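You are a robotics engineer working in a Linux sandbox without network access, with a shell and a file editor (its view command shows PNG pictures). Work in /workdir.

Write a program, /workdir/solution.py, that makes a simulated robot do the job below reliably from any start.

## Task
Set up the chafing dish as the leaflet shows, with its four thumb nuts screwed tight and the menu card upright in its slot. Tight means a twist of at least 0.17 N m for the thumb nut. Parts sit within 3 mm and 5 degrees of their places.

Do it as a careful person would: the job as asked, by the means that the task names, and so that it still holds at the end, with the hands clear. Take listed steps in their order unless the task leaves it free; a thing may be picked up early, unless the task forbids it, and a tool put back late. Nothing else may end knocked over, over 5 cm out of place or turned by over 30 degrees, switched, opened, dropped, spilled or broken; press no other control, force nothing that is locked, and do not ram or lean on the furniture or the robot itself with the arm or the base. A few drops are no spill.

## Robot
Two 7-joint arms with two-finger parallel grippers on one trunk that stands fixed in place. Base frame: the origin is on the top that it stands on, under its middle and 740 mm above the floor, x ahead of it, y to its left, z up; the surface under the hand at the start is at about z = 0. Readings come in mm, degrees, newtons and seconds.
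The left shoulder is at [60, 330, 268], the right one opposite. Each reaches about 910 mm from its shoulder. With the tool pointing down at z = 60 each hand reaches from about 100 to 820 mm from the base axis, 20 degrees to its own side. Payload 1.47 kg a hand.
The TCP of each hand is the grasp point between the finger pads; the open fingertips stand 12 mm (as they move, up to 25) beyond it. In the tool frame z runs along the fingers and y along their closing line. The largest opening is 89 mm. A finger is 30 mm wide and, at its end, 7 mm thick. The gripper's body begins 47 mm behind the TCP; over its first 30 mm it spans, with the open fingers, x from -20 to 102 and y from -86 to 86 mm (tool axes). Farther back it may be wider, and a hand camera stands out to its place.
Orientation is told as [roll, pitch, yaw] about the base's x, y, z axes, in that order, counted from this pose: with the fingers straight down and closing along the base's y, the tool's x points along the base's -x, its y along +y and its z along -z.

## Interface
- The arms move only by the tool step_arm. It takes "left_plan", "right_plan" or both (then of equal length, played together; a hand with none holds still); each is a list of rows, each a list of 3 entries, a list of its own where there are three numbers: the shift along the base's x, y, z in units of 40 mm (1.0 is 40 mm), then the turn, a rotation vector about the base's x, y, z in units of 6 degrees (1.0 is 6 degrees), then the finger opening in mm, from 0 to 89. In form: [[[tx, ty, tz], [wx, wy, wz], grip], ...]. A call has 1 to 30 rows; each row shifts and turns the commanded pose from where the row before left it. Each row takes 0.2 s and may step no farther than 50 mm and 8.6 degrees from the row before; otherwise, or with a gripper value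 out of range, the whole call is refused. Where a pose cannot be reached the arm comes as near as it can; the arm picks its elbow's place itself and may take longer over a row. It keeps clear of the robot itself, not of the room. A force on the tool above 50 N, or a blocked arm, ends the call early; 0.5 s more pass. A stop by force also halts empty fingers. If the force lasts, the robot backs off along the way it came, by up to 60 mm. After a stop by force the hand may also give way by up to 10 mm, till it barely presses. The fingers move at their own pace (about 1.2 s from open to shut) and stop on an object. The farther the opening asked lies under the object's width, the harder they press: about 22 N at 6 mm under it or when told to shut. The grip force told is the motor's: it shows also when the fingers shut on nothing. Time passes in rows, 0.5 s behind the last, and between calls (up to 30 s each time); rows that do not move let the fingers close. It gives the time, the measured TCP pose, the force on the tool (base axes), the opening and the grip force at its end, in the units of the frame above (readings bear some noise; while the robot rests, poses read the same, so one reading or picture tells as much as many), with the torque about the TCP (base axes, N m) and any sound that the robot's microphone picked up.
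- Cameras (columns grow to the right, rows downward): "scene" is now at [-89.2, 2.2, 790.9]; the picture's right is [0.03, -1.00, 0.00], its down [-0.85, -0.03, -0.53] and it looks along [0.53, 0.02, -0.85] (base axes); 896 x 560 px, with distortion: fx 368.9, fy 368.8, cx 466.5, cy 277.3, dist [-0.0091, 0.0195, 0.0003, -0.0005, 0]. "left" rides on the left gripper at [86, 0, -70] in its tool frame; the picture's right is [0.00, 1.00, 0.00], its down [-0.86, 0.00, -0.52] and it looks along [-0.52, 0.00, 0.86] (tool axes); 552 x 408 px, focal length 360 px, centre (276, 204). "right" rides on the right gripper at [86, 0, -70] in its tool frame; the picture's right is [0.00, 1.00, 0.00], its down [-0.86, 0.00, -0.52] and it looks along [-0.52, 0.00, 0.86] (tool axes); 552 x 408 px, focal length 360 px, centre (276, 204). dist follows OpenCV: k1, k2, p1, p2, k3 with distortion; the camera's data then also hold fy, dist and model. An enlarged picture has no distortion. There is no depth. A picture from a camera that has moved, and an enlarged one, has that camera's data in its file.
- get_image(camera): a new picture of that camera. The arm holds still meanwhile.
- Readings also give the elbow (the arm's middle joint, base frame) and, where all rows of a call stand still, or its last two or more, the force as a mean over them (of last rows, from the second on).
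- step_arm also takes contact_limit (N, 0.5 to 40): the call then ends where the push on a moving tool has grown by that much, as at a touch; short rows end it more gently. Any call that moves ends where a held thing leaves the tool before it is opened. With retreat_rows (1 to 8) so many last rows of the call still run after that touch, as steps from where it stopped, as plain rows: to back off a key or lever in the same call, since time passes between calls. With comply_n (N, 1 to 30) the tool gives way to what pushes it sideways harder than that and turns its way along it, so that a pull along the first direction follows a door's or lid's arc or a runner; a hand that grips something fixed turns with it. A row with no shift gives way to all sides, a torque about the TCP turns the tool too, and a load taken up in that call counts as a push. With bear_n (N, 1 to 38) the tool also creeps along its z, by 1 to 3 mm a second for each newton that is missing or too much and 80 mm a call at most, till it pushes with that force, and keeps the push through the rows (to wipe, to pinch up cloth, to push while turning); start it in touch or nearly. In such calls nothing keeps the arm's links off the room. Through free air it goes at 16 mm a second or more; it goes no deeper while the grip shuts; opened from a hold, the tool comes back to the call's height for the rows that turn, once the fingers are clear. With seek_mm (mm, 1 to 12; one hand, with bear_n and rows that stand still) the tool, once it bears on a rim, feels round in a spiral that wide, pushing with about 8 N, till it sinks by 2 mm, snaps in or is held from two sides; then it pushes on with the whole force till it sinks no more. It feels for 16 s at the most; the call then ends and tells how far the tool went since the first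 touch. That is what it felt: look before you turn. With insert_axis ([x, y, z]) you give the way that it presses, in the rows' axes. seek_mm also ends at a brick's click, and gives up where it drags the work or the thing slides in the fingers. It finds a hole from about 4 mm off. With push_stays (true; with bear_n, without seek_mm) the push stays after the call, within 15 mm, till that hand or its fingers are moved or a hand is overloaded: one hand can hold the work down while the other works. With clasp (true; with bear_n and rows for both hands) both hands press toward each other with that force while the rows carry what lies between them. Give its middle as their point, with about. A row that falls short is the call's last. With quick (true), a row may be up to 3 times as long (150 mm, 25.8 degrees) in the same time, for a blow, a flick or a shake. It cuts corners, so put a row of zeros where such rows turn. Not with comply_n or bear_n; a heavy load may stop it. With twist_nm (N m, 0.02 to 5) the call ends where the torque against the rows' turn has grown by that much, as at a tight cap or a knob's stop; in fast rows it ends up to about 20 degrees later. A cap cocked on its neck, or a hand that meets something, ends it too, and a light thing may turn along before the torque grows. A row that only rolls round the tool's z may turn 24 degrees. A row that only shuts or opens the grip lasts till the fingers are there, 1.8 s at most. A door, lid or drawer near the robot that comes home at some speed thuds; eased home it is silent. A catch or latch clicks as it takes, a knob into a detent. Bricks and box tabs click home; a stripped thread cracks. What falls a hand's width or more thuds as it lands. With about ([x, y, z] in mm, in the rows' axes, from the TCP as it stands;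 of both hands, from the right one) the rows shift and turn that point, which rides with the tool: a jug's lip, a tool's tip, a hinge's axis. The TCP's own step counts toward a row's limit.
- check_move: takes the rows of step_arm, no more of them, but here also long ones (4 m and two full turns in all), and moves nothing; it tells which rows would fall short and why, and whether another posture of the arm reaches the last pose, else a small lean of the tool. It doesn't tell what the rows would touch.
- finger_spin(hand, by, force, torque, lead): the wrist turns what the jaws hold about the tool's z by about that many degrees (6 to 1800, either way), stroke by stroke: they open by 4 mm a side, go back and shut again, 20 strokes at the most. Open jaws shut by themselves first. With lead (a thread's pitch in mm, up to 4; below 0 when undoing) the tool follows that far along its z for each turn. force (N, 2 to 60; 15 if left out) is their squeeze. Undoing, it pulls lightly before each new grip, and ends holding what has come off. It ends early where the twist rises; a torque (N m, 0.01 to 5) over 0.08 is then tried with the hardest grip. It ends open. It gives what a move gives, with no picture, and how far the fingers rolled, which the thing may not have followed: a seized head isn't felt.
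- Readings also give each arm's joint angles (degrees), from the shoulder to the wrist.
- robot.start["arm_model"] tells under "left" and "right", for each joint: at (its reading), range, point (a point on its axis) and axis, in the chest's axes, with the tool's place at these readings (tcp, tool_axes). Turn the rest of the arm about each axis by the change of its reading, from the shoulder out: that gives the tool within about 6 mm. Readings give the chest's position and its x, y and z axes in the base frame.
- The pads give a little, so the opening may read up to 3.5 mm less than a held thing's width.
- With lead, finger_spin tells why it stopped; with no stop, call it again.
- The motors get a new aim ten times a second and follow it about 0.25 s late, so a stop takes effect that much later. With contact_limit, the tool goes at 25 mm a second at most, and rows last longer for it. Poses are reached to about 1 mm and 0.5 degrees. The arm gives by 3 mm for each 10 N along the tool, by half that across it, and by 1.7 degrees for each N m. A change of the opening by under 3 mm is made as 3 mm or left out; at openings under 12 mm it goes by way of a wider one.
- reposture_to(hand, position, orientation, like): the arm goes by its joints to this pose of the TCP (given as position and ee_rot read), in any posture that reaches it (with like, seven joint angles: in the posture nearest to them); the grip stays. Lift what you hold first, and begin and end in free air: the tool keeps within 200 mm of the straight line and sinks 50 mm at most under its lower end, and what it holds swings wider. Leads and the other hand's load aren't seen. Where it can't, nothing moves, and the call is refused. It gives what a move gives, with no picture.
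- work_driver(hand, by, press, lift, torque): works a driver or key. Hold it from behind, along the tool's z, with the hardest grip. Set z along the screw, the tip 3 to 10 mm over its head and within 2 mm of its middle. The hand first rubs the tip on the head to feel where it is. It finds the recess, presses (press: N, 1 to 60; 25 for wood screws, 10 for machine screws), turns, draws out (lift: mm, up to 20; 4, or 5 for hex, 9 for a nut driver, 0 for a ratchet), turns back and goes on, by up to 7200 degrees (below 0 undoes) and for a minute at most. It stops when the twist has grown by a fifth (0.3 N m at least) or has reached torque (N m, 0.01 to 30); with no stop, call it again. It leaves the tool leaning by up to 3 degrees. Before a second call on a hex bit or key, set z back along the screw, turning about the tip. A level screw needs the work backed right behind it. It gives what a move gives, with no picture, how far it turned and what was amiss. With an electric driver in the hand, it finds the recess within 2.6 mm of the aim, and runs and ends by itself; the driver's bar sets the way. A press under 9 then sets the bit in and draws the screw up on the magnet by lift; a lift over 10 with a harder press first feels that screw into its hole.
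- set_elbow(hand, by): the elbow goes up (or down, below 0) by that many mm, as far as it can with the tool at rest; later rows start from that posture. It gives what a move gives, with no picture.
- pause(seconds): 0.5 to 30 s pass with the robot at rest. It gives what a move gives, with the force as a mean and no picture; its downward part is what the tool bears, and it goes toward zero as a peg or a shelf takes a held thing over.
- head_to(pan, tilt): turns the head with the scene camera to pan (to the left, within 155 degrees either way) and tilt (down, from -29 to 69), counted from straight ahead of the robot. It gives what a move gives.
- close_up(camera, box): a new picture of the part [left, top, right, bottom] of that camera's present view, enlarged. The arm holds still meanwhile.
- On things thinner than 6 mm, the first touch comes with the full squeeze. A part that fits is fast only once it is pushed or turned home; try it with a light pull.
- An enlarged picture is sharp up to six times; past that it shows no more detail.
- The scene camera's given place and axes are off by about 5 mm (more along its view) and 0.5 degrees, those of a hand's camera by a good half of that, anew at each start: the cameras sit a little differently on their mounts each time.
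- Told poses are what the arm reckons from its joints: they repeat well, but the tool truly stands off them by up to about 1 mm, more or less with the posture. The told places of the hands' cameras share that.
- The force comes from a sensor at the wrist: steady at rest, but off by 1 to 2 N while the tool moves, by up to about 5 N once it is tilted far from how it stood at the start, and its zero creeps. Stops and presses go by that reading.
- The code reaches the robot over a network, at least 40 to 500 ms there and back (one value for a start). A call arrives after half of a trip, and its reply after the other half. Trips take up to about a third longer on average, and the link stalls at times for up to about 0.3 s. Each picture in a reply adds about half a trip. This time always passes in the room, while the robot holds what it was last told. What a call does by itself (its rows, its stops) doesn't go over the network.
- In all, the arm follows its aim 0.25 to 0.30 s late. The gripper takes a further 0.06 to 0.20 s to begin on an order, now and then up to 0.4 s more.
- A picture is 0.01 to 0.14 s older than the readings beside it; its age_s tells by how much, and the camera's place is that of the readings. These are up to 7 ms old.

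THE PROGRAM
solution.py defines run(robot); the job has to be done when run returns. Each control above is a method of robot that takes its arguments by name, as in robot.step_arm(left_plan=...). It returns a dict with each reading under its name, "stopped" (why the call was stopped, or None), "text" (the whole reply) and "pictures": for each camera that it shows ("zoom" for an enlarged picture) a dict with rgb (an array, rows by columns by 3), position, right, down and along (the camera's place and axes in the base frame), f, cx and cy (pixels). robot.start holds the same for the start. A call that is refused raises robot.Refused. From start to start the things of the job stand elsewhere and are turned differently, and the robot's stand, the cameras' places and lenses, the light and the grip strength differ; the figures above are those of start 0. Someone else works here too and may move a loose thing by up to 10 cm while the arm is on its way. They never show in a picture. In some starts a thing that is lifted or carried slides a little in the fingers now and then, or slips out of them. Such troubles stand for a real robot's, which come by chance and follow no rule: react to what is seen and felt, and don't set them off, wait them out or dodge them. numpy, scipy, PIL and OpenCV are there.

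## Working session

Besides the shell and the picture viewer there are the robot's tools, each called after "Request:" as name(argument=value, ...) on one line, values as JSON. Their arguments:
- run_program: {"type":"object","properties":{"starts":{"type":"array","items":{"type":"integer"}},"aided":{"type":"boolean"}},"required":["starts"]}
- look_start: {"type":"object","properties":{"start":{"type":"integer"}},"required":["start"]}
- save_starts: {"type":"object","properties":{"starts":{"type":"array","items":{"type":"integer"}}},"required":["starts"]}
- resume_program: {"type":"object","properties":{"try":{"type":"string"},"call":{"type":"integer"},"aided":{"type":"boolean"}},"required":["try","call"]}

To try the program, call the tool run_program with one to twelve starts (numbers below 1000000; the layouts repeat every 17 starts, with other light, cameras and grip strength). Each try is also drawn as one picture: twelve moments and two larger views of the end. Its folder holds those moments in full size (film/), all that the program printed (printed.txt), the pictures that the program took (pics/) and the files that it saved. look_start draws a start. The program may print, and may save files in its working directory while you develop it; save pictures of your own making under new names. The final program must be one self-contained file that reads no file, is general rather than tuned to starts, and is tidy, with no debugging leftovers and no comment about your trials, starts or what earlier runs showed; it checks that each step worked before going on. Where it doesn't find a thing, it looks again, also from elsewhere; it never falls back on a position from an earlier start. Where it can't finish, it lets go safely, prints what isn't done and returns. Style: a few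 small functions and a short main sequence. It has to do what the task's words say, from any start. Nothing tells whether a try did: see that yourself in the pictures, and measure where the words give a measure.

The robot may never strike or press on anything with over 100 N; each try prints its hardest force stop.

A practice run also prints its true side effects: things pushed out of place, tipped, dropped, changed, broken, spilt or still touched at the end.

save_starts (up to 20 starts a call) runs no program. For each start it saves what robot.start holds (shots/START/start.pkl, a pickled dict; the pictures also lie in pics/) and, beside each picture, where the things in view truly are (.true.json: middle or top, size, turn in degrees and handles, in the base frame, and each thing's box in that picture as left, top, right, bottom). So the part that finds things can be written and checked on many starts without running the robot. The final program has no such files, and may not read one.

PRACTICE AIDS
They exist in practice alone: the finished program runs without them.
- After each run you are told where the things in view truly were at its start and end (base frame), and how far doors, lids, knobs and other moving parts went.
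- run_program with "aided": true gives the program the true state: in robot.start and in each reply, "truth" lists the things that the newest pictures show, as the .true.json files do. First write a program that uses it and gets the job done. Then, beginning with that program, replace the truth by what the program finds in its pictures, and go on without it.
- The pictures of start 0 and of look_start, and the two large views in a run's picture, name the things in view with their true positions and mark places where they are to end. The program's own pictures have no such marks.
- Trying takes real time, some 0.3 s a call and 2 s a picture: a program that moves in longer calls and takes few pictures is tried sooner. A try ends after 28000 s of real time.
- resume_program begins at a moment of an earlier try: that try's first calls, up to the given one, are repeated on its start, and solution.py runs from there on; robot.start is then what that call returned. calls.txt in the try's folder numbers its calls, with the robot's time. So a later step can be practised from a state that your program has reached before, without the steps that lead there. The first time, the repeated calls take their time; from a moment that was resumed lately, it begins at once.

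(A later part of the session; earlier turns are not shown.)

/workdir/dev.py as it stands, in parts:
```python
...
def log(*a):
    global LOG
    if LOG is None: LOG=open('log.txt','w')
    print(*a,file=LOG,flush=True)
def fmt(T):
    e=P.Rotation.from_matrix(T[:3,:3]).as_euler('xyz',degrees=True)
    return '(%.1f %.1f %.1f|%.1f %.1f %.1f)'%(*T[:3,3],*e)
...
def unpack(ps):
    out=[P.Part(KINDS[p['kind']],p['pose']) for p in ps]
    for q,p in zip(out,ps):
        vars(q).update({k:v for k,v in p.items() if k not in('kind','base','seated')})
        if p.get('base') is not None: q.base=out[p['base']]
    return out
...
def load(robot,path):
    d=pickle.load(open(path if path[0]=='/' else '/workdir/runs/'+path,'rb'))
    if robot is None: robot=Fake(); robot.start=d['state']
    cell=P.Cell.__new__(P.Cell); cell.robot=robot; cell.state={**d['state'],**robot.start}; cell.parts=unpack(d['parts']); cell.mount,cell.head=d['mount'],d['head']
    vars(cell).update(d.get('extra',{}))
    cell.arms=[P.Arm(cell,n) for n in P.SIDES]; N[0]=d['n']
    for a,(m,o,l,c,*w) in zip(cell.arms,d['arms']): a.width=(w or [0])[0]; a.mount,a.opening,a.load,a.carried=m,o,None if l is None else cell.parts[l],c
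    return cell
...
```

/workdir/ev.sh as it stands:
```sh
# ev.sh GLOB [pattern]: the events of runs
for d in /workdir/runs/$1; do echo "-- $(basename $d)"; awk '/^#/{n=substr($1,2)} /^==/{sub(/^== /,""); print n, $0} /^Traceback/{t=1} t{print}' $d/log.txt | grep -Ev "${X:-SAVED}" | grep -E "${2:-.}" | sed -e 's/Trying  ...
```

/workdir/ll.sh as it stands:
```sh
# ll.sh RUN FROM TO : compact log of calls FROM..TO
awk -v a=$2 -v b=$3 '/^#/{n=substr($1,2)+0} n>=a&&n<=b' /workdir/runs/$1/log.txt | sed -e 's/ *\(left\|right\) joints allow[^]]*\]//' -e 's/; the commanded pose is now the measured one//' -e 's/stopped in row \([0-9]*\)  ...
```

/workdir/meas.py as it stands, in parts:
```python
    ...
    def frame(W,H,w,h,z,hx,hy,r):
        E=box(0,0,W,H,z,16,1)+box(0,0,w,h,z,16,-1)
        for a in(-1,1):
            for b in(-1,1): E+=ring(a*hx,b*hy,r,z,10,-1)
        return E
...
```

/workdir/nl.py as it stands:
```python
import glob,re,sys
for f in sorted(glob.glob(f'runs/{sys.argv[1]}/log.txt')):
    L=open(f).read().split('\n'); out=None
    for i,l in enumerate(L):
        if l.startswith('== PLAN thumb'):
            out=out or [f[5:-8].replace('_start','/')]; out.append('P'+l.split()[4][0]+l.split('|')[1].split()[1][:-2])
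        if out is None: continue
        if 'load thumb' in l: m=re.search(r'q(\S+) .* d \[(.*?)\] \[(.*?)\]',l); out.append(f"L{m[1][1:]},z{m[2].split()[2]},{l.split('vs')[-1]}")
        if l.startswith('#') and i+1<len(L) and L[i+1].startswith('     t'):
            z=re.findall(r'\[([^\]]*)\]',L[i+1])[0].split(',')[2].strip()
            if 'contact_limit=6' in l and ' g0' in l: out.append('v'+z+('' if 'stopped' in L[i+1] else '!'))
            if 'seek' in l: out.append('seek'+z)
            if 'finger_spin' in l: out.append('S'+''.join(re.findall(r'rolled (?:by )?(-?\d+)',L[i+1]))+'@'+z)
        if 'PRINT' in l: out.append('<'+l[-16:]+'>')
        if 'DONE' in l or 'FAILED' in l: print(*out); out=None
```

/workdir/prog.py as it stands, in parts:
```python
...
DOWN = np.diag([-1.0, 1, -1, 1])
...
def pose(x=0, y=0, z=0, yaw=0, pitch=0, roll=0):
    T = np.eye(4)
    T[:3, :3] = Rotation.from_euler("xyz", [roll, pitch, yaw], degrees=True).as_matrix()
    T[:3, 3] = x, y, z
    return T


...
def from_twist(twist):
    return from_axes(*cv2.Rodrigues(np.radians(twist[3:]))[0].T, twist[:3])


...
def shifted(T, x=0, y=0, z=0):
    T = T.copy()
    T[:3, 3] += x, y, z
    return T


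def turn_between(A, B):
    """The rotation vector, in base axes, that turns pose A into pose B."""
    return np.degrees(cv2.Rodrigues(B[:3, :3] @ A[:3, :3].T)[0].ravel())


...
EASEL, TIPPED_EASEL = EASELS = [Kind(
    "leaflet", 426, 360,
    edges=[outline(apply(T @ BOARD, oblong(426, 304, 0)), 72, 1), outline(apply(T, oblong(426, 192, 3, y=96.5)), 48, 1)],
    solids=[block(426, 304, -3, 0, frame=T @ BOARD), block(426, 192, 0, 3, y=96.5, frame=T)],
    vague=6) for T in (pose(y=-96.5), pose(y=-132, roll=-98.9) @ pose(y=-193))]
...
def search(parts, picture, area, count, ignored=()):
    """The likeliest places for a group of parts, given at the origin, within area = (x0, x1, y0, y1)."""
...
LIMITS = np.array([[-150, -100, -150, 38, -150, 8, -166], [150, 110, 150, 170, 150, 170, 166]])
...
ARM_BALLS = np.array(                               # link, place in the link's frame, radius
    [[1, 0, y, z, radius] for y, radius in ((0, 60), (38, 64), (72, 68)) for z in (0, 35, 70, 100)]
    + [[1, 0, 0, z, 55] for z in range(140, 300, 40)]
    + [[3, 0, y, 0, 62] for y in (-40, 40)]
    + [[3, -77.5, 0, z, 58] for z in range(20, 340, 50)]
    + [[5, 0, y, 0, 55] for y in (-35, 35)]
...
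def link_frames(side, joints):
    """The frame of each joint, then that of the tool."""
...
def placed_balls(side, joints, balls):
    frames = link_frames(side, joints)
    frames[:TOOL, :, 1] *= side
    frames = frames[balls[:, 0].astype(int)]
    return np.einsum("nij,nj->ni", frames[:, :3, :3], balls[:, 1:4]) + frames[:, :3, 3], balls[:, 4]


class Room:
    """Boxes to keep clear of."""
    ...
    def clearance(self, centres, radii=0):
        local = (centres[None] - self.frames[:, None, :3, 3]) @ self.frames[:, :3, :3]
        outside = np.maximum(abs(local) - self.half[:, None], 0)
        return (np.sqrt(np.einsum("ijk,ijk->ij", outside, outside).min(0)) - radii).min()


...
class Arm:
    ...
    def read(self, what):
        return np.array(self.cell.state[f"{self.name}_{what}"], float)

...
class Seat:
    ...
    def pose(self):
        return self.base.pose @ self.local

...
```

Request:
run_program(starts=[136,139,143,144,145,148,149,150], aided=true)

```text
start 136: the program ran to its end; ended at 1563 s after 736 calls; force stops 0; side effects: none; picture: runs/034_start136/film.png
truly, at the start (base frame, mm): burner tray middle [525.0, -119.0, 17.0], turned 138.0 degrees; square leg middle [771.0, -76.0, 66.0], turned 144.0 degrees; square leg middle [731.0, -46.0, 66.0], turned 144.0 degrees; square leg middle [690.0, -17.0, 66.0], turned 144.0 degrees; square leg middle [650.0, 12.0, 66.0], turned 144.0 degrees; fuel can middle [405.0, 251.0, 21.0], turned 129.0 degrees; fuel can middle [367.0, 343.0, 21.0], turned 127.0 degrees; pan frame middle [891.0, -307.0, 6.0], turned 139.0 degrees; water pan middle [684.0, -392.0, 35.0], turned 133.0 degrees; food dish middle [288.0, 21.0, 32.0], turned -149.0 degrees; dish lid middle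 [384.0, 120.0, 16.0], turned -129.0 degrees; food dish middle [148.0, 149.0, 32.0], turned -139.0 degrees; dish lid middle [268.0, 235.0, 16.0], turned -139.0 degrees; menu card middle [573.0, 68.0, 33.0], turned 144.0 degrees; thumb nut middle [526.0, 179.0, 10.0], turned 131.0 degrees; thumb nut middle [485.0, 224.0, 10.0], turned 153.0 degrees
truly, at the end (base frame, mm): burner tray middle [525.0, -119.0, 17.0], turned 138.0 degrees; square leg middle [376.0, -80.0, 72.0], turned 47.0 degrees; square leg middle [660.0, -174.0, 72.0], turned 136.0 degrees; square leg middle [456.0, 9.0, 73.0], turned 136.0 degrees; square leg middle [579.0, -263.0, 73.0], turned 136.0 degrees; fuel can middle [559.0, -163.0, 33.0], turned 132.0 degrees; fuel can middle [477.0, -91.0, 33.0], turned 129.0 degrees; pan frame middle [519.0, -127.0, 118.0], turned 138.0 degrees; water pan middle [518.0, -127.0, 116.0], turned 138.0 degrees; food dish middle [557.0, -162.0, 117.0], turned 138.0 degrees; dish lid middle [478.0, -92.0, 157.0], turned -42.0 degrees; food dish middle [478.0, -92.0, 117.0], turned 139.0 degrees; dish lid middle [558.0, -163.0, 157.0], turned 138.0 degrees; menu card middle [586.0, -51.0, 40.0], turned 138.0 degrees; thumb nut middle [456.0, 9.0, 134.0], turned 135.0 degrees; thumb nut middle [377.0, -80.0, 134.0], turned 146.0 degrees

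start 139: the program ran to its end; ended at 1979 s after 788 calls; force stops 0; side effects: none; picture: runs/034_start139/film.png
truly, at the start (base frame, mm): burner tray middle [524.0, -118.0, 17.0], turned 132.0 degrees; square leg middle [739.0, -83.0, 66.0], turned 141.0 degrees; square leg middle [701.0, -52.0, 66.0], turned 141.0 degrees; square leg middle [662.0, -20.0, 66.0], turned 141.0 degrees; square leg middle [623.0, 11.0, 66.0], turned 141.0 degrees; fuel can middle [443.0, 268.0, 21.0], turned 149.0 degrees; fuel can middle [330.0, 352.0, 21.0], turned 117.0 degrees; pan frame middle [858.0, -268.0, 6.0], turned 139.0 degrees; water pan middle [692.0, -432.0, 35.0], turned 134.0 degrees; food dish middle [269.0, -11.0, 32.0], turned -120.0 degrees; dish lid middle [375.0, 93.0, 16.0], turned -138.0 degrees; food dish middle [144.0, 151.0, 32.0], turned -154.0 degrees; dish lid middle [272.0, 240.0, 16.0], turned -137.0 degrees; menu card middle [549.0, 71.0, 33.0], turned 141.0 degrees; thumb nut middle [551.0, 193.0, 10.0], turned 144.0 degrees; thumb nut middle [511.0, 217.0, 10.0], turned 124.0 degrees
truly, at the end (base frame, mm): burner tray middle [500.0, -138.0, 17.0], turned 132.0 degrees; square leg middle [355.0, -85.0, 73.0], turned -140.0 degrees; square leg middle [628.0, -206.0, 73.0], turned 132.0 degrees; square leg middle [539.0, -287.0, 73.0], turned 132.0 degrees; square leg middle [444.0, -4.0, 73.0], turned 132.0 degrees; fuel can middle [529.0, -186.0, 33.0], turned 146.0 degrees; fuel can middle [455.0, -105.0, 33.0], turned 114.0 degrees; pan frame middle [490.0, -146.0, 118.0], turned 132.0 degrees; water pan middle [491.0, -146.0, 116.0], turned 132.0 degrees; food dish middle [528.0, -185.0, 117.0], turned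 -47.0 degrees; dish lid middle [528.0, -186.0, 157.0], turned 133.0 degrees; food dish middle [456.0, -107.0, 117.0], turned -47.0 degrees; dish lid middle [455.0, -107.0, 157.0], turned 133.0 degrees; menu card middle [568.0, -77.0, 40.0], turned 132.0 degrees; thumb nut middle [444.0, -4.0, 134.0], turned -76.0 degrees; thumb nut middle [355.0, -85.0, 134.0], turned 103.0 degrees

start 143: the program ran to its end; ended at 1599 s after 703 calls; force stops 0; side effects: none; picture: runs/034_start143/film.png
truly, at the start (base frame, mm): burner tray middle [531.0, -95.0, 17.0], turned 136.0 degrees; square leg middle [772.0, -41.0, 66.0], turned 135.0 degrees; square leg middle [737.0, -5.0, 66.0], turned 135.0 degrees; square leg middle [702.0, 30.0, 66.0], turned 135.0 degrees; square leg middle [667.0, 66.0, 66.0], turned 135.0 degrees; fuel can middle [403.0, 254.0, 21.0], turned 138.0 degrees; fuel can middle [341.0, 304.0, 21.0], turned 129.0 degrees; pan frame middle [874.0, -317.0, 6.0], turned 137.0 degrees; water pan middle [697.0, -437.0, 35.0], turned 133.0 degrees; food dish middle [284.0, 10.0, 32.0], turned -138.0 degrees; dish lid middle [392.0, 113.0, 16.0], turned -133.0 degrees; food dish middle [114.0, 79.0, 32.0], turned -138.0 degrees; dish lid middle [231.0, 222.0, 16.0], turned -144.0 degrees; menu card middle [600.0, 133.0, 33.0], turned 135.0 degrees; thumb nut middle [538.0, 104.0, 10.0], turned 156.0 degrees; thumb nut middle [536.0, 198.0, 10.0], turned 154.0 degrees
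truly, at the end (base frame, mm): burner tray middle [531.0, -95.0, 17.0], turned 136.0 degrees; square leg middle [383.0, -52.0, 73.0], turned 44.0 degrees; square leg middle [664.0, -154.0, 73.0], turned 135.0 degrees; square leg middle [581.0, -241.0, 73.0], turned 134.0 degrees; square leg middle [465.0, 35.0, 73.0], turned 134.0 degrees; fuel can middle [563.0, -142.0, 33.0], turned 139.0 degrees; fuel can middle [484.0, -66.0, 33.0], turned 130.0 degrees; pan frame middle [523.0, -105.0, 118.0], turned 137.0 degrees; water pan middle [525.0, -104.0, 116.0], turned 137.0 degrees; food dish middle [564.0, -140.0, 117.0], turned 138.0 degrees; dish lid middle [486.0, -68.0, 157.0], turned 137.0 degrees; food dish middle [486.0, -68.0, 117.0], turned -43.0 degrees; dish lid middle [565.0, -140.0, 157.0], turned 138.0 degrees; menu card middle [594.0, -30.0, 40.0], turned 136.0 degrees; thumb nut middle [383.0, -52.0, 134.0], turned 76.0 degrees; thumb nut middle [465.0, 35.0, 134.0], turned 145.0 degrees

start 144: the program ran to its end; ended at 1764 s after 661 calls; force stops 0; side effects: none; picture: runs/034_start144/film.png
truly, at the start (base frame, mm): burner tray middle [566.0, -86.0, 17.0], turned 140.0 degrees; square leg middle [767.0, -67.0, 66.0], turned 135.0 degrees; square leg middle [732.0, -32.0, 66.0], turned 135.0 degrees; square leg middle [697.0, 4.0, 66.0], turned 135.0 degrees; square leg middle [661.0, 39.0, 66.0], turned 135.0 degrees; fuel can middle [402.0, 227.0, 21.0], turned 135.0 degrees; fuel can middle [334.0, 356.0, 21.0], turned 111.0 degrees; pan frame middle [866.0, -264.0, 6.0], turned 138.0 degrees; water pan middle [727.0, -404.0, 35.0], turned 134.0 degrees; food dish middle [284.0, -8.0, 32.0], turned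 -141.0 degrees; dish lid middle [364.0, 99.0, 16.0], turned -132.0 degrees; food dish middle [122.0, 113.0, 32.0], turned -158.0 degrees; dish lid middle [218.0, 254.0, 16.0], turned -151.0 degrees; menu card middle [594.0, 106.0, 33.0], turned 135.0 degrees; thumb nut middle [553.0, 190.0, 10.0], turned 131.0 degrees; thumb nut middle [505.0, 217.0, 10.0], turned 126.0 degrees
truly, at the end (base frame, mm): burner tray middle [546.0, -108.0, 17.0], turned 141.0 degrees; square leg middle [395.0, -77.0, 73.0], turned 49.0 degrees; square leg middle [683.0, -157.0, 73.0], turned 139.0 degrees; square leg middle [471.0, 16.0, 73.0], turned 139.0 degrees; square leg middle [608.0, -250.0, 73.0], turned 139.0 degrees; fuel can middle [583.0, -151.0, 33.0], turned 141.0 degrees; fuel can middle [497.0, -83.0, 33.0], turned 106.0 degrees; pan frame middle [540.0, -117.0, 118.0], turned 141.0 degrees; water pan middle [539.0, -118.0, 116.0], turned 141.0 degrees; food dish middle [581.0, -151.0, 117.0], turned 141.0 degrees; dish lid middle [581.0, -151.0, 157.0], turned 141.0 degrees; food dish middle [499.0, -85.0, 117.0], turned 141.0 degrees; dish lid middle [498.0, -85.0, 157.0], turned 141.0 degrees; menu card middle [604.0, -38.0, 40.0], turned 141.0 degrees; thumb nut middle [471.0, 16.0, 134.0], turned 123.0 degrees; thumb nut middle [395.0, -77.0, 134.0], turned 109.0 degrees

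start 145: the program ran to its end; ended at 1816 s after 667 calls; force stops 0; side effects: none; picture: runs/034_start145/film.png
truly, at the start (base frame, mm): burner tray middle [528.0, -102.0, 17.0], turned 128.0 degrees; square leg middle [759.0, -58.0, 66.0], turned 131.0 degrees; square leg middle [726.0, -20.0, 66.0], turned 131.0 degrees; square leg middle [694.0, 17.0, 66.0], turned 131.0 degrees; square leg middle [661.0, 55.0, 66.0], turned 131.0 degrees; fuel can middle [438.0, 278.0, 21.0], turned 126.0 degrees; fuel can middle [298.0, 343.0, 21.0], turned 174.0 degrees; pan frame middle [890.0, -272.0, 6.0], turned 138.0 degrees; water pan middle [714.0, -397.0, 35.0], turned 138.0 degrees; food dish middle [275.0, 17.0, 32.0], turned -133.0 degrees; dish lid middle [388.0, 115.0, 16.0], turned -135.0 degrees; food dish middle [95.0, 70.0, 32.0], turned -138.0 degrees; dish lid middle [225.0, 212.0, 16.0], turned -143.0 degrees; menu card middle [599.0, 127.0, 33.0], turned 131.0 degrees; thumb nut middle [527.0, 188.0, 10.0], turned 146.0 degrees; thumb nut middle [487.0, 232.0, 10.0], turned 157.0 degrees
truly, at the end (base frame, mm): burner tray middle [528.0, -102.0, 17.0], turned 128.0 degrees; square leg middle [388.0, -37.0, 73.0], turned -144.0 degrees; square leg middle [556.0, -253.0, 73.0], turned 127.0 degrees; square leg middle [482.0, 37.0, 73.0], turned 126.0 degrees; square leg middle [650.0, -180.0, 73.0], turned 127.0 degrees; fuel can middle [553.0, -153.0, 33.0], turned 119.0 degrees; fuel can middle [486.0, -66.0, 33.0], turned -178.0 degrees; pan frame middle [519.0, -110.0, 118.0], turned 128.0 degrees; water pan middle [520.0, -110.0, 116.0], turned 128.0 degrees; food dish middle [553.0, -151.0, 117.0], turned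 -51.0 degrees; dish lid middle [487.0, -67.0, 157.0], turned -52.0 degrees; food dish middle [486.0, -68.0, 117.0], turned -52.0 degrees; dish lid middle [553.0, -151.0, 157.0], turned 128.0 degrees; menu card middle [599.0, -45.0, 40.0], turned 128.0 degrees; thumb nut middle [482.0, 37.0, 134.0], turned 130.0 degrees; thumb nut middle [388.0, -37.0, 134.0], turned 139.0 degrees

start 148: the program ran to its end; ended at 1636 s after 713 calls; force stops 0; side effects: none; picture: runs/034_start148/film.png
truly, at the start (base frame, mm): burner tray middle [530.0, -110.0, 17.0], turned 144.0 degrees; square leg middle [770.0, -49.0, 66.0], turned 136.0 degrees; square leg middle [735.0, -14.0, 66.0], turned 136.0 degrees; square leg middle [699.0, 21.0, 66.0], turned 136.0 degrees; square leg middle [663.0, 56.0, 66.0], turned 136.0 degrees; fuel can middle [432.0, 276.0, 21.0], turned 147.0 degrees; fuel can middle [347.0, 340.0, 21.0], turned 142.0 degrees; pan frame middle [894.0, -260.0, 6.0], turned 133.0 degrees; water pan middle [696.0, -395.0, 35.0], turned 130.0 degrees; food dish middle [272.0, 6.0, 32.0], turned -122.0 degrees; dish lid middle [396.0, 126.0, 16.0], turned -135.0 degrees; food dish middle [173.0, 154.0, 32.0], turned -130.0 degrees; dish lid middle [267.0, 251.0, 16.0], turned -133.0 degrees; menu card middle [595.0, 122.0, 33.0], turned 136.0 degrees; thumb nut middle [538.0, 188.0, 10.0], turned 155.0 degrees; thumb nut middle [484.0, 213.0, 10.0], turned 130.0 degrees
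truly, at the end (base frame, mm): burner tray middle [530.0, -110.0, 17.0], turned 144.0 degrees; square leg middle [378.0, -87.0, 73.0], turned 52.0 degrees; square leg middle [448.0, 10.0, 73.0], turned 143.0 degrees; square leg middle [599.0, -249.0, 73.0], turned 143.0 degrees; fuel can middle [569.0, -152.0, 33.0], turned 156.0 degrees; pan frame middle [525.0, -119.0, 118.0], turned 144.0 degrees; water pan middle [524.0, -119.0, 116.0], turned 144.0 degrees; food dish middle [567.0, -150.0, 117.0], turned 144.0 degrees; dish lid middle [568.0, -150.0, 157.0], turned 144.0 degrees; food dish middle [482.0, -87.0, 117.0], turned 144.0 degrees; dish lid middle [482.0, -86.0, 157.0], turned 144.0 degrees; menu card middle [585.0, -37.0, 40.0], turned 144.0 degrees; thumb nut middle [448.0, 10.0, 134.0], turned 138.0 degrees; thumb nut middle [378.0, -87.0, 134.0], turned 113.0 degrees; thumb nut middle [599.0, -249.0, 134.0], turned 126.0 degrees; thumb nut middle [670.0, -151.0, 134.0], turned 119.0 degrees

start 149: the program ran to its end; ended at 1560 s after 689 calls; force stops 0; side effects: none; picture: runs/034_start149/film.png
truly, at the start (base frame, mm): burner tray middle [551.0, 93.0, 17.0], turned 84.0 degrees; square leg middle [711.0, -41.0, 66.0], turned 89.0 degrees; square leg middle [713.0, 9.0, 66.0], turned 89.0 degrees; square leg middle [714.0, 59.0, 66.0], turned 89.0 degrees; square leg middle [715.0, 109.0, 66.0], turned 89.0 degrees; fuel can middle [733.0, 433.0, 21.0], turned 87.0 degrees; fuel can middle [727.0, 565.0, 21.0], turned 87.0 degrees; pan frame middle [675.0, -245.0, 6.0], turned 90.0 degrees; water pan middle [467.0, -260.0, 35.0], turned 93.0 degrees; food dish middle [458.0, 351.0, 32.0], turned -175.0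 degrees; dish lid middle [597.0, 359.0, 16.0], turned -171.0 degrees; food dish middle [353.0, 524.0, 32.0], turned 157.0 degrees; dish lid middle [605.0, 551.0, 16.0], turned -166.0 degrees; menu card middle [718.0, 204.0, 33.0], turned 89.0 degrees; thumb nut middle [756.0, 310.0, 10.0], turned 96.0 degrees; thumb nut middle [769.0, 371.0, 10.0], turned 101.0 degrees
truly, at the end (base frame, mm): burner tray middle [515.0, 97.0, 17.0], turned 84.0 degrees; square leg middle [458.0, 241.0, 73.0], turned 82.0 degrees; square leg middle [431.0, -32.0, 73.0], turned 82.0 degrees; fuel can middle [510.0, 152.0, 33.0], turned 82.0 degrees; fuel can middle [500.0, 43.0, 33.0], turned 82.0 degrees; pan frame middle [505.0, 99.0, 118.0], turned 85.0 degrees; water pan middle [506.0, 99.0, 116.0], turned 85.0 degrees; food dish middle [500.0, 46.0, 117.0], turned -95.0 degrees; dish lid middle [500.0, 46.0, 157.0], turned -95.0 degrees; food dish middle [511.0, 151.0, 117.0], turned 85.0 degrees; dish lid middle [510.0, 150.0, 157.0], turned -95.0 degrees; thumb nut middle [458.0, 241.0, 134.0], turned 84.0 degrees; thumb nut middle [432.0, -32.0, 134.0], turned 99.0 degrees; thumb nut middle [578.0, 229.0, 134.0], turned 81.0 degrees; thumb nut middle [550.0, -44.0, 134.0], turned 82.0 degrees

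start 150: the program ran to its end; ended at 1522 s after 680 calls; force stops 0; side effects: none; picture: runs/034_start150/film.png
truly, at the start (base frame, mm): burner tray middle [537.0, -117.0, 17.0], turned 131.0 degrees; square leg middle [742.0, -69.0, 66.0], turned 128.0 degrees; square leg middle [711.0, -30.0, 66.0], turned 128.0 degrees; square leg middle [680.0, 10.0, 66.0], turned 128.0 degrees; square leg middle [650.0, 49.0, 66.0], turned 128.0 degrees; fuel can middle [422.0, 282.0, 21.0], turned 137.0 degrees; fuel can middle [344.0, 365.0, 21.0], turned 129.0 degrees; pan frame middle [900.0, -285.0, 6.0], turned 135.0 degrees; water pan middle [709.0, -410.0, 35.0], turned 142.0 degrees; food dish middle [317.0, 17.0, 32.0], turned -137.0 degrees; dish lid middle [385.0, 97.0, 16.0], turned -135.0 degrees; food dish middle [177.0, 133.0, 32.0], turned -130.0 degrees; dish lid middle [282.0, 240.0, 16.0], turned -126.0 degrees; menu card middle [591.0, 124.0, 33.0], turned 128.0 degrees; thumb nut middle [523.0, 189.0, 10.0], turned 137.0 degrees; thumb nut middle [505.0, 233.0, 10.0], turned 131.0 degrees
truly, at the end (base frame, mm): burner tray middle [537.0, -117.0, 17.0], turned 131.0 degrees; square leg middle [394.0, -60.0, 73.0], turned 129.0 degrees; square leg middle [485.0, 19.0, 73.0], turned 129.0 degrees; square leg middle [573.0, -267.0, 73.0], turned 129.0 degrees; square leg middle [664.0, -189.0, 73.0], turned 129.0 degrees; fuel can middle [565.0, -165.0, 33.0], turned 132.0 degrees; pan frame middle [529.0, -125.0, 118.0], turned 131.0 degrees; water pan middle [530.0, -125.0, 116.0], turned 131.0 degrees; food dish middle [494.0, -85.0, 117.0], turned -49.0 degrees; dish lid middle [495.0, -84.0, 157.0], turned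 132.0 degrees; food dish middle [564.0, -165.0, 117.0], turned -48.0 degrees; dish lid middle [566.0, -164.0, 157.0], turned -48.0 degrees; menu card middle [606.0, -57.0, 40.0], turned 131.0 degrees; thumb nut middle [485.0, 19.0, 134.0], turned 125.0 degrees; thumb nut middle [394.0, -60.0, 134.0], turned 117.0 degrees; thumb nut middle [664.0, -189.0, 134.0], turned 117.0 degrees
```

```bash
cd /workdir; X='SAVED|PLAN |DONE' W=170 sh ev.sh '034*'; python nl.py '034*' | cut -c1-150
```

```text
-- 034_start136
538 PRINT the food dish is not where it should be
544 PLACES food dish lost [146. 151. 32.] [] truth [((148 149 32) -139 0)]
554 MAKE food dish [151. 154. 32.] 3 q0.91 [148.1 149.1 33.4] lean0 truth ((148 149 32) -139 0) 35s
563 PRINT the right hand was stopped: stopped in row 2 (right hand): the force on the tool changed by as much as was asked; the commanded pose now lies on the row's line 
677 PRINT the menu card is not where it should be
682 PLACES menu card lost [574. 68. 33.] [] truth [((573 68 33) 144 0)]
691 MAKE menu card [574. 68. 33.] 3 q0.86 [573.6 69.1 34.4] lean1 truth ((573 68 33) 144 0) 15s
-- 034_start139
285 PRINT the pan frame has slipped
287 PLACES pan frame lost [ 489. -151. 6.] [[654 -198 10]] truth [((492 -156 139) 132 0)]
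297 MAKE pan frame [ 654. -198. 10.] 3 NONE truth ((492 -156 139) 132 0) 30s
307 MAKE pan frame [ 489. -151. 6.] 3 q0.97 [ 492.5 -155.8 140.9] lean0 truth ((492 -156 139) 132 0) 37s
529 PRINT the water pan doesn't go in
627 PRINT the food dish doesn't go in
628 PRINT the food dish can't be brought into its seat
638 PLACES food dish lost [275. -3. 43.] [[272 -40 10] [357 -78 85] [136 156 10]] truth [((273 -8 32) -124 0)]
648 MAKE food dish [275. -7. 32.] 3 q0.87 [273.5 -9.4 34. ] lean4 truth ((273 -8 32) -124 0) 39s
-- 034_start143
253 LEANT on something up to 7 N
254 LEANT on something up to 9 N
256 LEANT on something up to 9 N
395 PRINT the thumb nut has slipped
399 PLACES thumb nut lost [539. 104. 9.] [[557 106 10]] truth [((558 103 12) 57 108)]
409 MAKE thumb nut [557. 106. 10.] 3 q0.67 [556.3 104.7 13. ] lean106 truth ((558 103 12) 57 108) 21s
427 PLACES thumb nut lost [496. 141. 12.] [[498 141 10]] truth [((499 141 12) 95 88)]
437 MAKE thumb nut [498. 141. 10.] 3 q0.66 [496.8 141.5 14. ] lean88 truth ((499 141 12) 95 88) 20s
-- 034_start144
94 PRINT the fuel can is not where it should be
99 PLACES fuel can lost [333. 355. 20.] [[319 329 10]] truth [((311 304 21) 112 0)]
109 MAKE fuel can [319. 329. 10.] 3 q0.72 [311.7 303.8 22. ] lean2 truth ((311 304 21) 112 0) 17s
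267 LEANT on something up to 21 N
269 LEANT on something up to 37 N
270 LEANT on something up to 36 N
272 LEANT on something up to 34 N
273 LEANT on something up to 5 N
-- 034_start145
431 PRINT the water pan is not where it should be
436 PLACES water pan lost [ 713. -394. 35.] [[667 -346 10] [807 -472 10]] truth [((712 -394 35) 138 0)]
446 MAKE water pan [ 710. -393. 35.] 3 q0.80 [ 712.7 -393.7 35.7] lean0 truth ((712 -394 35) 138 0) 41s
-- 034_start148
82 PRINT the fuel can has slipped
88 PLACES fuel can lost [347. 342. 20.] [[347 369 10] [376 330 10]] truth [((348 340 21) 141 0)]
98 MAKE fuel can [347. 369. 10.] 3 q0.77 [348.3 339. 21.7] lean2 truth ((348 340 21) 141 0) 16s
371 PRINT the thumb nut doesn't go in
481 PRINT the right hand was stopped: stopped in row 2 (right hand): the force on the tool changed by as much as was asked; the commanded pose now lies on the row's line 
623 PRINT reposture_to was refused: it found no way there; nothing moved
-- 034_start149
-- 034_start150
246 PRINT the pan frame has slipped
252 PLACES pan frame lost [ 902. -285. 6.] [] truth [((901 -286 6) 136 0)]
258 MAKE pan frame [ 895. -284. 6.] 1 q1.07 [ 900.3 -285.1 7.8] lean0 truth ((901 -286 6) 136 0) 20s
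034/136 Pr0 L.85,z-0.4,1 L.93,z0.8,1 v157.6 S@154.1 S@150.7 S@153.9
034/136 Pr0 L.82,z-0.,0 L.86,z0.,0 v159.7 v159.7 seek155.5 v155.6 S@152.4 S@150.2 S@153.4
034/136 Pl0 L.77,z0.,0 L.80,z0.,0 v157.4 S@153.6 S@151.0 S@153.9
034/136 Pl0 L.79,z-0.9,0 L.82,z0.8,0 v156.8 S@154.0 S@152.0 S@153.5
034/139 Pr0 L.87,z0.,0 L.92,z0.5,1 v157.7 S@155.1 S@152.1 S@154.0
034/139 Pr0 L.84,z-1.,2 L.95,z1.4,2 v157.0 S@154.2 S@151.9 S@153.4
034/139 Pl0 L.85,z-0.9,1 L.87,z1.2,3 v160.2 v160.2 seek156.3 v158.0 S@156.0 S@151.8 S@152.9
034/139 Pl0 L.82,z0.,0 L.86,z0.,0 v156.9 S@152.4 S@151.5 S@151.9
034/143 Pr0 L.92,z0.7,1 L.88,z-0.,0 v157.0 S@152.9 S@151.9 S@152.9
034/143 Pr0 L.86,z-0.,0 L.83,z0.,0 v157.3 S@155.7 S@153.9 S@152.5
034/143 Pl0 L.90,z-0.7,2 L.81,z0.,0 v157.6 S@153.8 S@150.4 S@153.9
034/143 Pl0 < nut has slipped> Pr53 Pl-53 v30.8 Pl-45 L.73,z-0.,0 L.67,z0.,0 v157.9 v157.9 seek153.2 v153.2 Pl0 S@153.6 S@152.5 S@152.0
034/144 Pr0 L.95,z-0.,0 L.94,z-0.,0 v157.2 S@155.8 S@153.1 S@154.0
034/144 Pr0 L.92,z0.,0 L.92,z0.,0 v157.1 S@155.2 S@152.8 S@153.0
034/144 Pl0 L.90,z-0.,0 L.89,z-0.,0 v160.3 v159.7 seek156.5 v156.5 S@153.2 S@151.7 S@153.4
034/144 Pl0 L.87,z-0.,0 L.90,z0.,0 v157.3 S@154.8 S@152.6 S@153.4
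034/145 Pr0 L.90,z-1.8,2 L.92,z1.3,2 v156.7 S@154.0 S@151.8 S@154.3
034/145 Pr0 L.89,z0.,0 L.87,z-0.,0 v157.6 S@154.7 S@152.1 S@153.0
034/145 Pl0 L.87,z0.,0 L.84,z0.,0 v157.6 S@154.8 S@151.8 S@154.0
034/145 Pl0 L.87,z-0.,0 L.84,z0.,0 v157.1 S@154.1 S@151.1 S@153.5
034/148 Pr0 L.90,z-0.7,1 L.85,z2.,2 v157.4 S@156.0 S@154.2 S@153.2
034/148 Pr0 L.90,z0.,0 L.85,z-0.,0 v161.1 v161.1 seek161.2 v161.2 <ut doesn't go in> L.87,z-0.,0 L.89,z0.,0 v157.8 S@154.9 S@152.8 S@153.7
034/148 Pl0 L.87,z0.,0 L.88,z0.,0 v157.7 S@154.6 S@151.5 S@153.6
034/148 Pl0 L.86,z-0.,0 L.93,z0.,0 v157.8 S@155.2 S@153.8 S@153.7
034/149 Pl0 L.89,z-0.,0 L.84,z-0.,0 v156.9 S@154.4 S@152.3 S@152.9
034/149 Pl0 L.80,z-0.,0 L.90,z-0.,0 v158.1 S@155.9 S@153.9 S@153.4
034/149 Pl0 L.85,z-0.,0 L.80,z-0.,0 v157.2 S@154.2 S@151.2 S@152.8
034/149 Pl12 L.94,z-0.,0 L.84,z0.,0 v159.5 Pl0 S@155.3 S@153.0 S@153.1
034/150 Pr0 L.85,z-0.,0 L.83,z-0.,0 v158.3 S@156.1 S@154.5 S@153.3
034/150 Pr0 L.86,z0.,0 L.86,z0.,0 v156.9 S@153.6 S@151.2 S@153.2
034/150 Pl0 L.89,z-0.,0 L.87,z0.,0 v157.1 S@154.0 S@151.7 S@153.4
034/150 Pl0 L.87,z0.,0 L.87,z0.,0 v157.8 S@155.2 S@153.1 S@154.0
```

```bash
cd /workdir && W=200 sh ll.sh 034_start144 255 276; W=200 sh ll.sh 034_start143 249 258; grep -h "detect leaflet" runs/034_start14[34]/log.txt
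```

```text
#255 l=1x[0 0 0 0 0 0] g25  -> t476.1 [399.3 -72.0 104.9] [0.2 36.4 50.8] F [0.9 -1.4 -1.7] gap 25.2 0.0
#256 l=4x[ 0.1 -0. 25. 0. 0. 0. ] g25  -> t477.9 [399.2 -71.7 129.8] [0.2 36.4 50.8] F [1.0 -1.6 -1.7] gap 25.2 0.0
#257 l=4x[ 0. 0. 75. 0. 0. 0.] g50  -> t479.6 [399.5 -71.6 204.7] [0.3 36.3 50.8] F [1.2 -1.2 -1.8] gap 50.0 0.1
#258 pic left
 fit burner tray 6 OK q0.67 n95 (540.4 -116.7 0.0|0.0 0.0 140.7) d [ 0.13 -0.03 0. ] [ 0. 0. -0.01] err[ 1.3 -0.2 0. ] yaw-0.3 tilt0
#259 pic scene
 fit leg 1 OK q0.82 n127 (396.1 -76.4 11.9|-0.0 0.0 51.3) d [-0.16 -0.07 -0.07] [-0.03 -0.01 0.66] err[ 1.1 0.7 -0.6] yaw0.3 tilt0
== DONE leg call 259 t 479.6
#260 rep left [29 -1 -21 107 14 75 -56]  -> t483.9 [515.1 206.3 300.3] [9.5 10.8 119.6] F [-0.1 -0.4 -0.3] gap 50.0 0.0
#261 rep left [26 -16 -45 105 -11 85 0]  -> t486.3 [441.1 523.5 369.7] [0.2 1.7 -162.7] F [-0.5 0.2 0.0] gap 50.0 0.0
== SAVED frame at call 261
#262 pic scene
== PLAN pan frame right 95 (132.2 1.8 27.0|0.0 12.0 90.0) [ 22. 52. -20. 61. 26. 61. -49.] 0.6
== PLAN pan frame right 104 (132.2 -8.4 28.5|-0.0 24.0 90.0) [ 25. 48. -20. 72. 39. 48. -58.] 0.9
== NO PLAN pan frame (540.4 -116.7 112.0|0.0 0.0 140.7) 0.5
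== PLAN pan frame right 95 (132.2 1.8 27.0|0.0 12.0 90.0) [ 22. 52. -20. 61. 26. 61. -49.] 0.6
#263 rep right [6 40 0 70 -5 40 8]  -> t492.8 [825.6 -263.3 245.3] [-0.2 31.2 179.8] F [-0.3 0.3 -0.7] gap 50.0 0.1
#264 pic right
 fit pan frame 1 OK q0.84 n285 (868.0 -264.7 0.0|0.0 0.0 138.1) d [ 4.41 -1.75 0. ] [-0. -0. 0.02] err[ 2. -0.7 0. ] yaw0.1 tilt0
#265 rep right [22 52 -20 61 26 61 -49]  -> t495.6 [763.9 -176.1 127.1] [-0.1 12.1 -131.8] F [-0.1 0.2 -0.1] gap 50.0 0.0
#266 r=1x[0 0 0 0 0 0] g72  -> t498.0 [764.0 -175.8 127.2] [-0.2 12.1 -131.9] F [-0.1 0.3 -0.2] gap 71.2 0.1
#267 pic right
 fit pan frame 1 OK q0.68 n156 (867.0 -262.5 -0.0|0.0 0.0 138.2) d [-0.97 2.19 -0. ] [-0. -0. 0.08] err[ 1. 1.5 -0. ] yaw0.2 tilt0
== LEANT on something up to 21 N
#268 r=4x[ 3.2 0.2 -78.9 -0.2 -0.1 0. ] g56  -> t500.3 [766.9 -175.6 49.5] [0.4 11.9 -131.7] F [-0.1 0.5 -0.2] gap 55.2 0.0 the right upper arm leant on something up to 21 N
#269 pic right
 fit pan frame 1 OK q0.88 n97 (866.8 -262.6 -0.0|0.0 0.0 138.1) d [-0.15 -0.16 -0. ] [-0. -0. -0.08] err[ 0.8 1.4 -0. ] yaw0.1 tilt0
== LEANT on something up to 37 N
#270 r=2x[ 0.3 -0.1 -22.5 0.3 0.2 -0.1] g56 contact_limit=6  -> t502.9 [767.9 -175.0 29.0] [-0.1 12.2 -131.7] F [-0.2 0.5 0.1] gap 55.2 0.1 the right upper arm leant on something up to 37 N hardest pr
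== LEANT on something up to 36 N
#271 r=1x[0 0 0 0 0 0] g0  -> t505.0 [767.8 -174.9 29.3] [-0.1 12.3 -132.0] F [-1.2 0.4 -0.1] gap 40.8 27.7 the right upper arm leant on something up to 36 N hardest press of base trunk or arm so far:
#272 pic right
 fit pan frame 1 OK q0.86 n75 (866.4 -262.5 0.0|0.0 0.0 138.1) d [-0.47 0.17 0.04] [-0.01 -0.01 0. ] err[0.4 1.5 0. ] yaw0.1 tilt0
== LEANT on something up to 34 N
#273 r=3x[ 0. 0. 35. 0. 0. 0.] g0 contact_limit=30  -> t507.9 [766.0 -175.4 59.0] [-0.6 11.9 -132.1] F [-0.3 0.4 -4.2] gap 40.8 27.2 the right upper arm leant on something up to 34 N hardest press of 
== LEANT on something up to 5 N
#274 rep right [20 54 -16 63 26 58 -50]  -> t509.6 [762.4 -170.9 90.6] [-1.4 12.6 -131.8] F [-0.3 0.1 -3.6] gap 40.8 28.2 the right upper arm leant on something up to 5 N hardest press of base trunk o
#275 rep right [20 45 -11 72 -11 53 -7]  -> t511.8 [755.0 -220.9 129.0] [17.9 6.5 -152.8] F [-0.5 0.2 -3.7] gap 40.8 27.1 hardest press of base trunk or arm so far: 36 N
#276 rep right [21 36 -5 82 -47 49 36]  -> t513.7 [764.2 -226.3 200.0] [36.7 24.1 -161.9] F [-0.7 0.2 -3.2] gap 41.2 27.5 hardest press of base trunk or arm so far: 36 N
#249 rep right [25 46 -20 72 26 56 -48]  -> t394.8 [738.2 -165.8 126.8] [0.0 11.8 -133.0] F [-0.2 0.3 -0.3] gap 49.6 0.0
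#250 r=1x[0 0 0 0 0 0] g72  -> t397.0 [738.1 -164.9 127.0] [0.0 11.8 -133.0] F [-0.1 0.2 -0.2] gap 71.6 0.1
#251 pic right
 fit pan frame 1 OK q0.93 n155 (836.2 -253.8 0.0|0.0 0.0 136.9) d [0.01 0.2 0. ] [-0. 0. 0.01] err[1.2 1.2 0. ] yaw-0.1 tilt0
#252 r=4x[ 0.3 0.1 -78.7 0.1 -0.1 -0.1] g56  -> t398.6 [738.9 -165.6 49.3] [-0.1 12.3 -133.1] F [0.1 0.1 0.0] gap 55.6 0.0
#253 pic right
 fit pan frame 1 OK q0.89 n92 (835.8 -253.9 0.0|0.0 0.0 137.0) d [-0.43 -0.04 -0. ] [-0. -0. 0.1] err[0.8 1.1 0. ] yaw0.0 tilt0
== LEANT on something up to 7 N
#254 r=2x[ -1.1 0.6 -22.3 -0.3 0.1 0.1] g56 contact_limit=6  -> t400.2 [737.8 -164.9 25.6] [0.2 11.8 -133.0] F [0.0 0.2 -0.3] gap 55.6 0.0 the right upper arm leant on something up to 7 N
== LEANT on something up to 9 N
#255 r=1x[0 0 0 0 0 0] g0  -> t401.6 [737.4 -164.5 26.8] [0.1 11.9 -133.0] F [-1.0 1.6 1.7] gap 40.8 27.4 the right upper arm leant on something up to 9 N
#256 pic right
 fit pan frame 1 OK q0.80 n53 (836.1 -253.7 0.0|0.0 0.0 137.0) d [0.29 0.16 0.01] [-0. -0. -0.03] err[1.1 1.3 0. ] yaw-0.0 tilt0
== LEANT on something up to 9 N
#257 r=3x[ 0. 0. 35. 0. 0. 0.] g0 contact_limit=30  -> t403.8 [736.7 -164.5 60.8] [0.1 12.0 -133.0] F [-0.2 0.2 -3.8] gap 40.8 27.6 the right upper arm leant on something up to 9 N
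#258 rep right [23 43 -16 76 26 55 -50]  -> t405.8 [727.3 -152.4 130.5] [-2.2 13.7 -132.3] F [0.2 0.2 -3.8] gap 41.2 27.3
   detect leaflet [  30 1050 -600  680] ['(325.2 -350.2 0.0|0.0 0.0 134.0)'] 13.2s
   detect leaflet [  30 1050 -600  680] [] 19.5s
   detect leaflet [  30 1050 -600  680] ['(320.3 -355.9 0.0|0.0 0.0 133.9)'] 15.9s
   detect leaflet [  30 1050 -600  680] [] 20.1s
   detect leaflet [  30 1050 -600  680] ['(335.5 -346.5 0.0|0.0 0.0 135.7)'] 16.8s
   detect leaflet [  30 1050 -600  680] [] 20.4s
   detect leaflet [  30 1050 -600  680] ['(339.1 -344.4 0.0|0.0 0.0 136.0)'] 21.0s
   detect leaflet [  30 1050 -600  680] [] 14.2s
```

View /workdir/runs/034_start144/film.png

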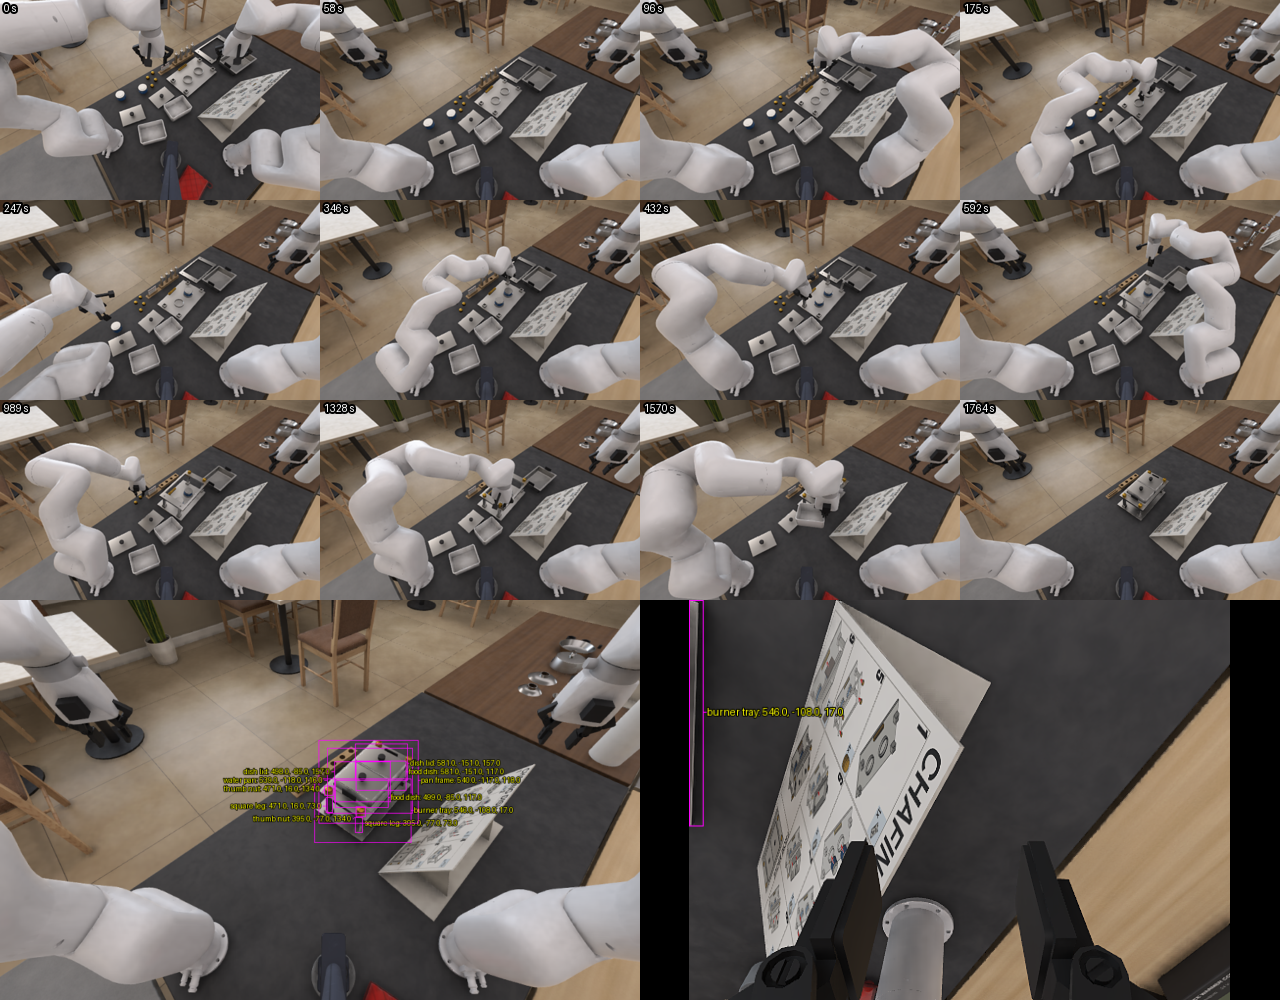

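```bash
cd /workdir && export OMP_NUM_THREADS=1 && grep -l "leant" runs/*/log.txt | tr '\n' ' '; cat > ln.py <<'EOF'
"""model clearance of the right arm to the easel along logged runs, with the leaning reported"""
import dev,glob,re,pickle,sys
from prog import *
def ik(side,q,T):
    q=q.copy(); T0=link_frames(side,q)[7]; w=turn_between(T0,T)
    for s in np.linspace(0,1,6)[1:]:
        G=shifted(from_twist(np.r_[0,0,0,s*w])@shifted(T0,*-T0[:3,3]),*(T0[:3,3]+s*(T-T0)[:3,3]))
        for _ in range(20):
            F=link_frames(side,q); miss=np.r_[G[:3,3]-F[7,:3,3],200*np.radians(turn_between(F[7],G))]
            if abs(miss).max()<.05: break
            ax=np.array([F[i,:3,1] if i%2 else side*F[i,:3,2] for i in range(7)])
            J=np.vstack([np.cross(ax,F[7,:3,3]-F[:7,:3,3]).T,200*ax.T]); d=np.degrees(J.T@np.linalg.solve(J@J.T+np.eye(6),miss))
            q=np.clip(q+d*min(1,5/abs(d).max()),*LIMITS)
    return q
def track(run):
    L=open(run+'/log.txt').read(); q=None; out=[]
    for m in re.finditer(r'^#(\d+) (\S+) (.*)\n\s+t\S+ \[(.*?)\] \[(.*?)\](.*)',L,re.M):
        if not('hand=right' in m[3] or m[3].startswith('r=')): continue
        T=pose(*eval(m[4]),*eval(m[5])[::-1])@DOWN
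        k=re.search(r'lik=(\[.*?\])',m[3])
        if k: q=np.array(eval(k[1]),float)
        if q is None: continue
        q=ik(1,q,T); f=re.search(r'right (.*?) leant on something,? up to (\d+)',m[6])
        out.append((int(m[1]),q,int(f[2]) if f else 0,f and f[1]))
    return out
if __name__=='__main__':
    data=[]
    for run in sorted(glob.glob('runs/'+sys.argv[1])):
        f=glob.glob(run+'/s/frame.pkl')
        if not f: continue
        e=[p for p in dev.unpack(pickle.load(open(f[0],'rb'))['parts']) if p.kind is EASEL]
        if not e: continue
        room=Room(e[0].solids); rows=[]
        for n,q,f,w in track(run):
            c,r=placed_balls(1,q,ARM_BALLS); cl=[room.clearance(c[i:i+1],r[i]) for i in range(len(c))]; i=np.argmin(cl)
            data.append((run,n,q,f,e[0].pose,cl[i]))
            if f or cl[i]<6: rows.append(f'{n}:{cl[i]:.0f}b{i}'+(f'F{f}' if f else ''))
        print(run[5:],dev.fmt(e[0].pose),*rows)
    pickle.dump(data,open('/tmp/ln.pkl','wb'))
EOF
python ln.py '0[23]*' | cut -c1-260
```

```text
runs/013_start0/log.txt runs/013_start3/log.txt runs/021_start4/log.txt runs/025_start40/log.txt runs/025_start41/log.txt runs/026_start57/log.txt runs/031_start108/log.txt runs/034_start143/log.txt runs/034_start144/log.txt 020_start9 (450.3 -323.5 -0.0|-0.0 0.0 140.4)
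021_start4 (345.4 -224.8 -0.0|0.0 -0.0 128.5) 138:64b16F10 139:65b16F13 141:75b11F7
021_start5 (315.8 -24.1 -0.0|0.0 -0.0 76.3)
021_start9 (450.8 -324.1 0.0|-0.0 0.0 140.6) 184:-2b25 185:-2b25
025_start35 (321.4 69.7 0.0|0.0 0.0 76.7)
025_start40 (390.2 -277.2 0.0|-0.0 -0.0 132.5) 285:69b11F7 287:64b17F19 288:63b17F20 290:71b11F19
025_start41 (392.7 -292.9 -0.0|-0.0 -0.0 133.9) 231:57b11F9 233:54b11F22 234:54b11F24 236:59b11F23 254:59b11F6 256:55b11F24 257:55b11F21 259:60b11F21
025_start47 (348.4 -28.8 0.0|0.0 0.0 93.6)
026_start56 (317.7 -24.1 -0.0|0.0 0.0 76.5)
026_start57 (388.7 -276.2 0.0|0.0 -0.0 132.4) 261:5b29 262:-11b28 263:-12b28 264:-10b28 265:-11b28 266:-17b28F5 267:-17b28 268:-35b28F32 269:-35b28F13 270:-35b28F13 271:-23b28F8
026_start58 (394.6 -293.8 0.0|-0.0 -0.0 134.1)
028_start101 (360.6 -237.0 0.0|0.0 0.0 113.3) 520:-4b29 521:-5b29
028_start86 (303.4 -11.4 0.0|0.0 0.0 76.1)
028_start89 (339.5 -224.7 0.0|0.0 0.0 128.3)
029_start89 (262.4 -283.5 0.0|0.0 0.0 128.3) 245:6b10 246:6b10
030_start0 (353.1 -384.4 0.0|0.0 0.0 138.2)
030_start95 (334.4 -360.0 0.0|0.0 0.0 133.4) 246:4b10 247:4b10 285:1b10 287:-2b10 288:-2b10 307:5b11 308:6b11
031_start0 (353.1 -384.5 0.0|0.0 0.0 138.2)
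031_start103 (205.9 18.5 0.0|0.0 0.0 76.8)
031_start108 (309.9 -337.9 0.0|0.0 0.0 132.4) 234:4b11 236:0b11F11 237:0b11F11 238:6b11F9 254:2b10 256:-1b10 257:-1b10
034_start136 (349.9 -381.1 0.0|0.0 0.0 137.6) 238:5b6 239:5b6 322:-22b9 323:-44b10 324:-44b10 325:-44b10 326:-52b11 327:-53b11 328:-52b11 329:-47b10 358:-18b8 359:-32b8 360:-32b8 361:-32b8 362:-33b9 363:-34b9 364:-35b9 365:-39b9
034_start139 (267.1 -287.3 0.0|0.0 0.0 137.6) 250:4b9 251:4b9 253:-2b9 255:-4b10 256:-4b10 257:-2b9 258:-2b9 259:-0b9 260:5b9 268:3b9 269:3b9 271:-2b9 273:-4b9 274:-4b9 276:1b9 277:1b9 378:-14b8 379:-26b8 380:-26b8 381:-26b8 382:-30b11 383:-33b11 384:-42b16 38
034_start143 (320.3 -355.9 0.0|0.0 0.0 133.9) 252:3b10 254:1b10F7 255:1b10F9 257:5b10F9
034_start144 (339.1 -344.4 0.0|0.0 0.0 136.0) 268:-0b11F21 270:-5b11F37 271:-4b11F36 273:0b11F34 274:5b11F5 339:-11b9 340:-30b11 341:-30b11 342:-30b11 343:-38b11 344:-40b11 345:-39b11 346:-33b11 380:3b3 381:-18b3 382:-22b3 383:-29b12
034_start145 (385.9 -395.4 0.0|0.0 0.0 140.5)
034_start148 (354.7 -373.9 0.0|0.0 0.0 134.8) 336:-8b10 337:-35b11 338:-34b11 339:-35b11 340:-42b11 341:-44b11 342:-43b11 343:-37b11
034_start149 (245.7 -38.2 0.0|0.0 0.0 93.5)
```

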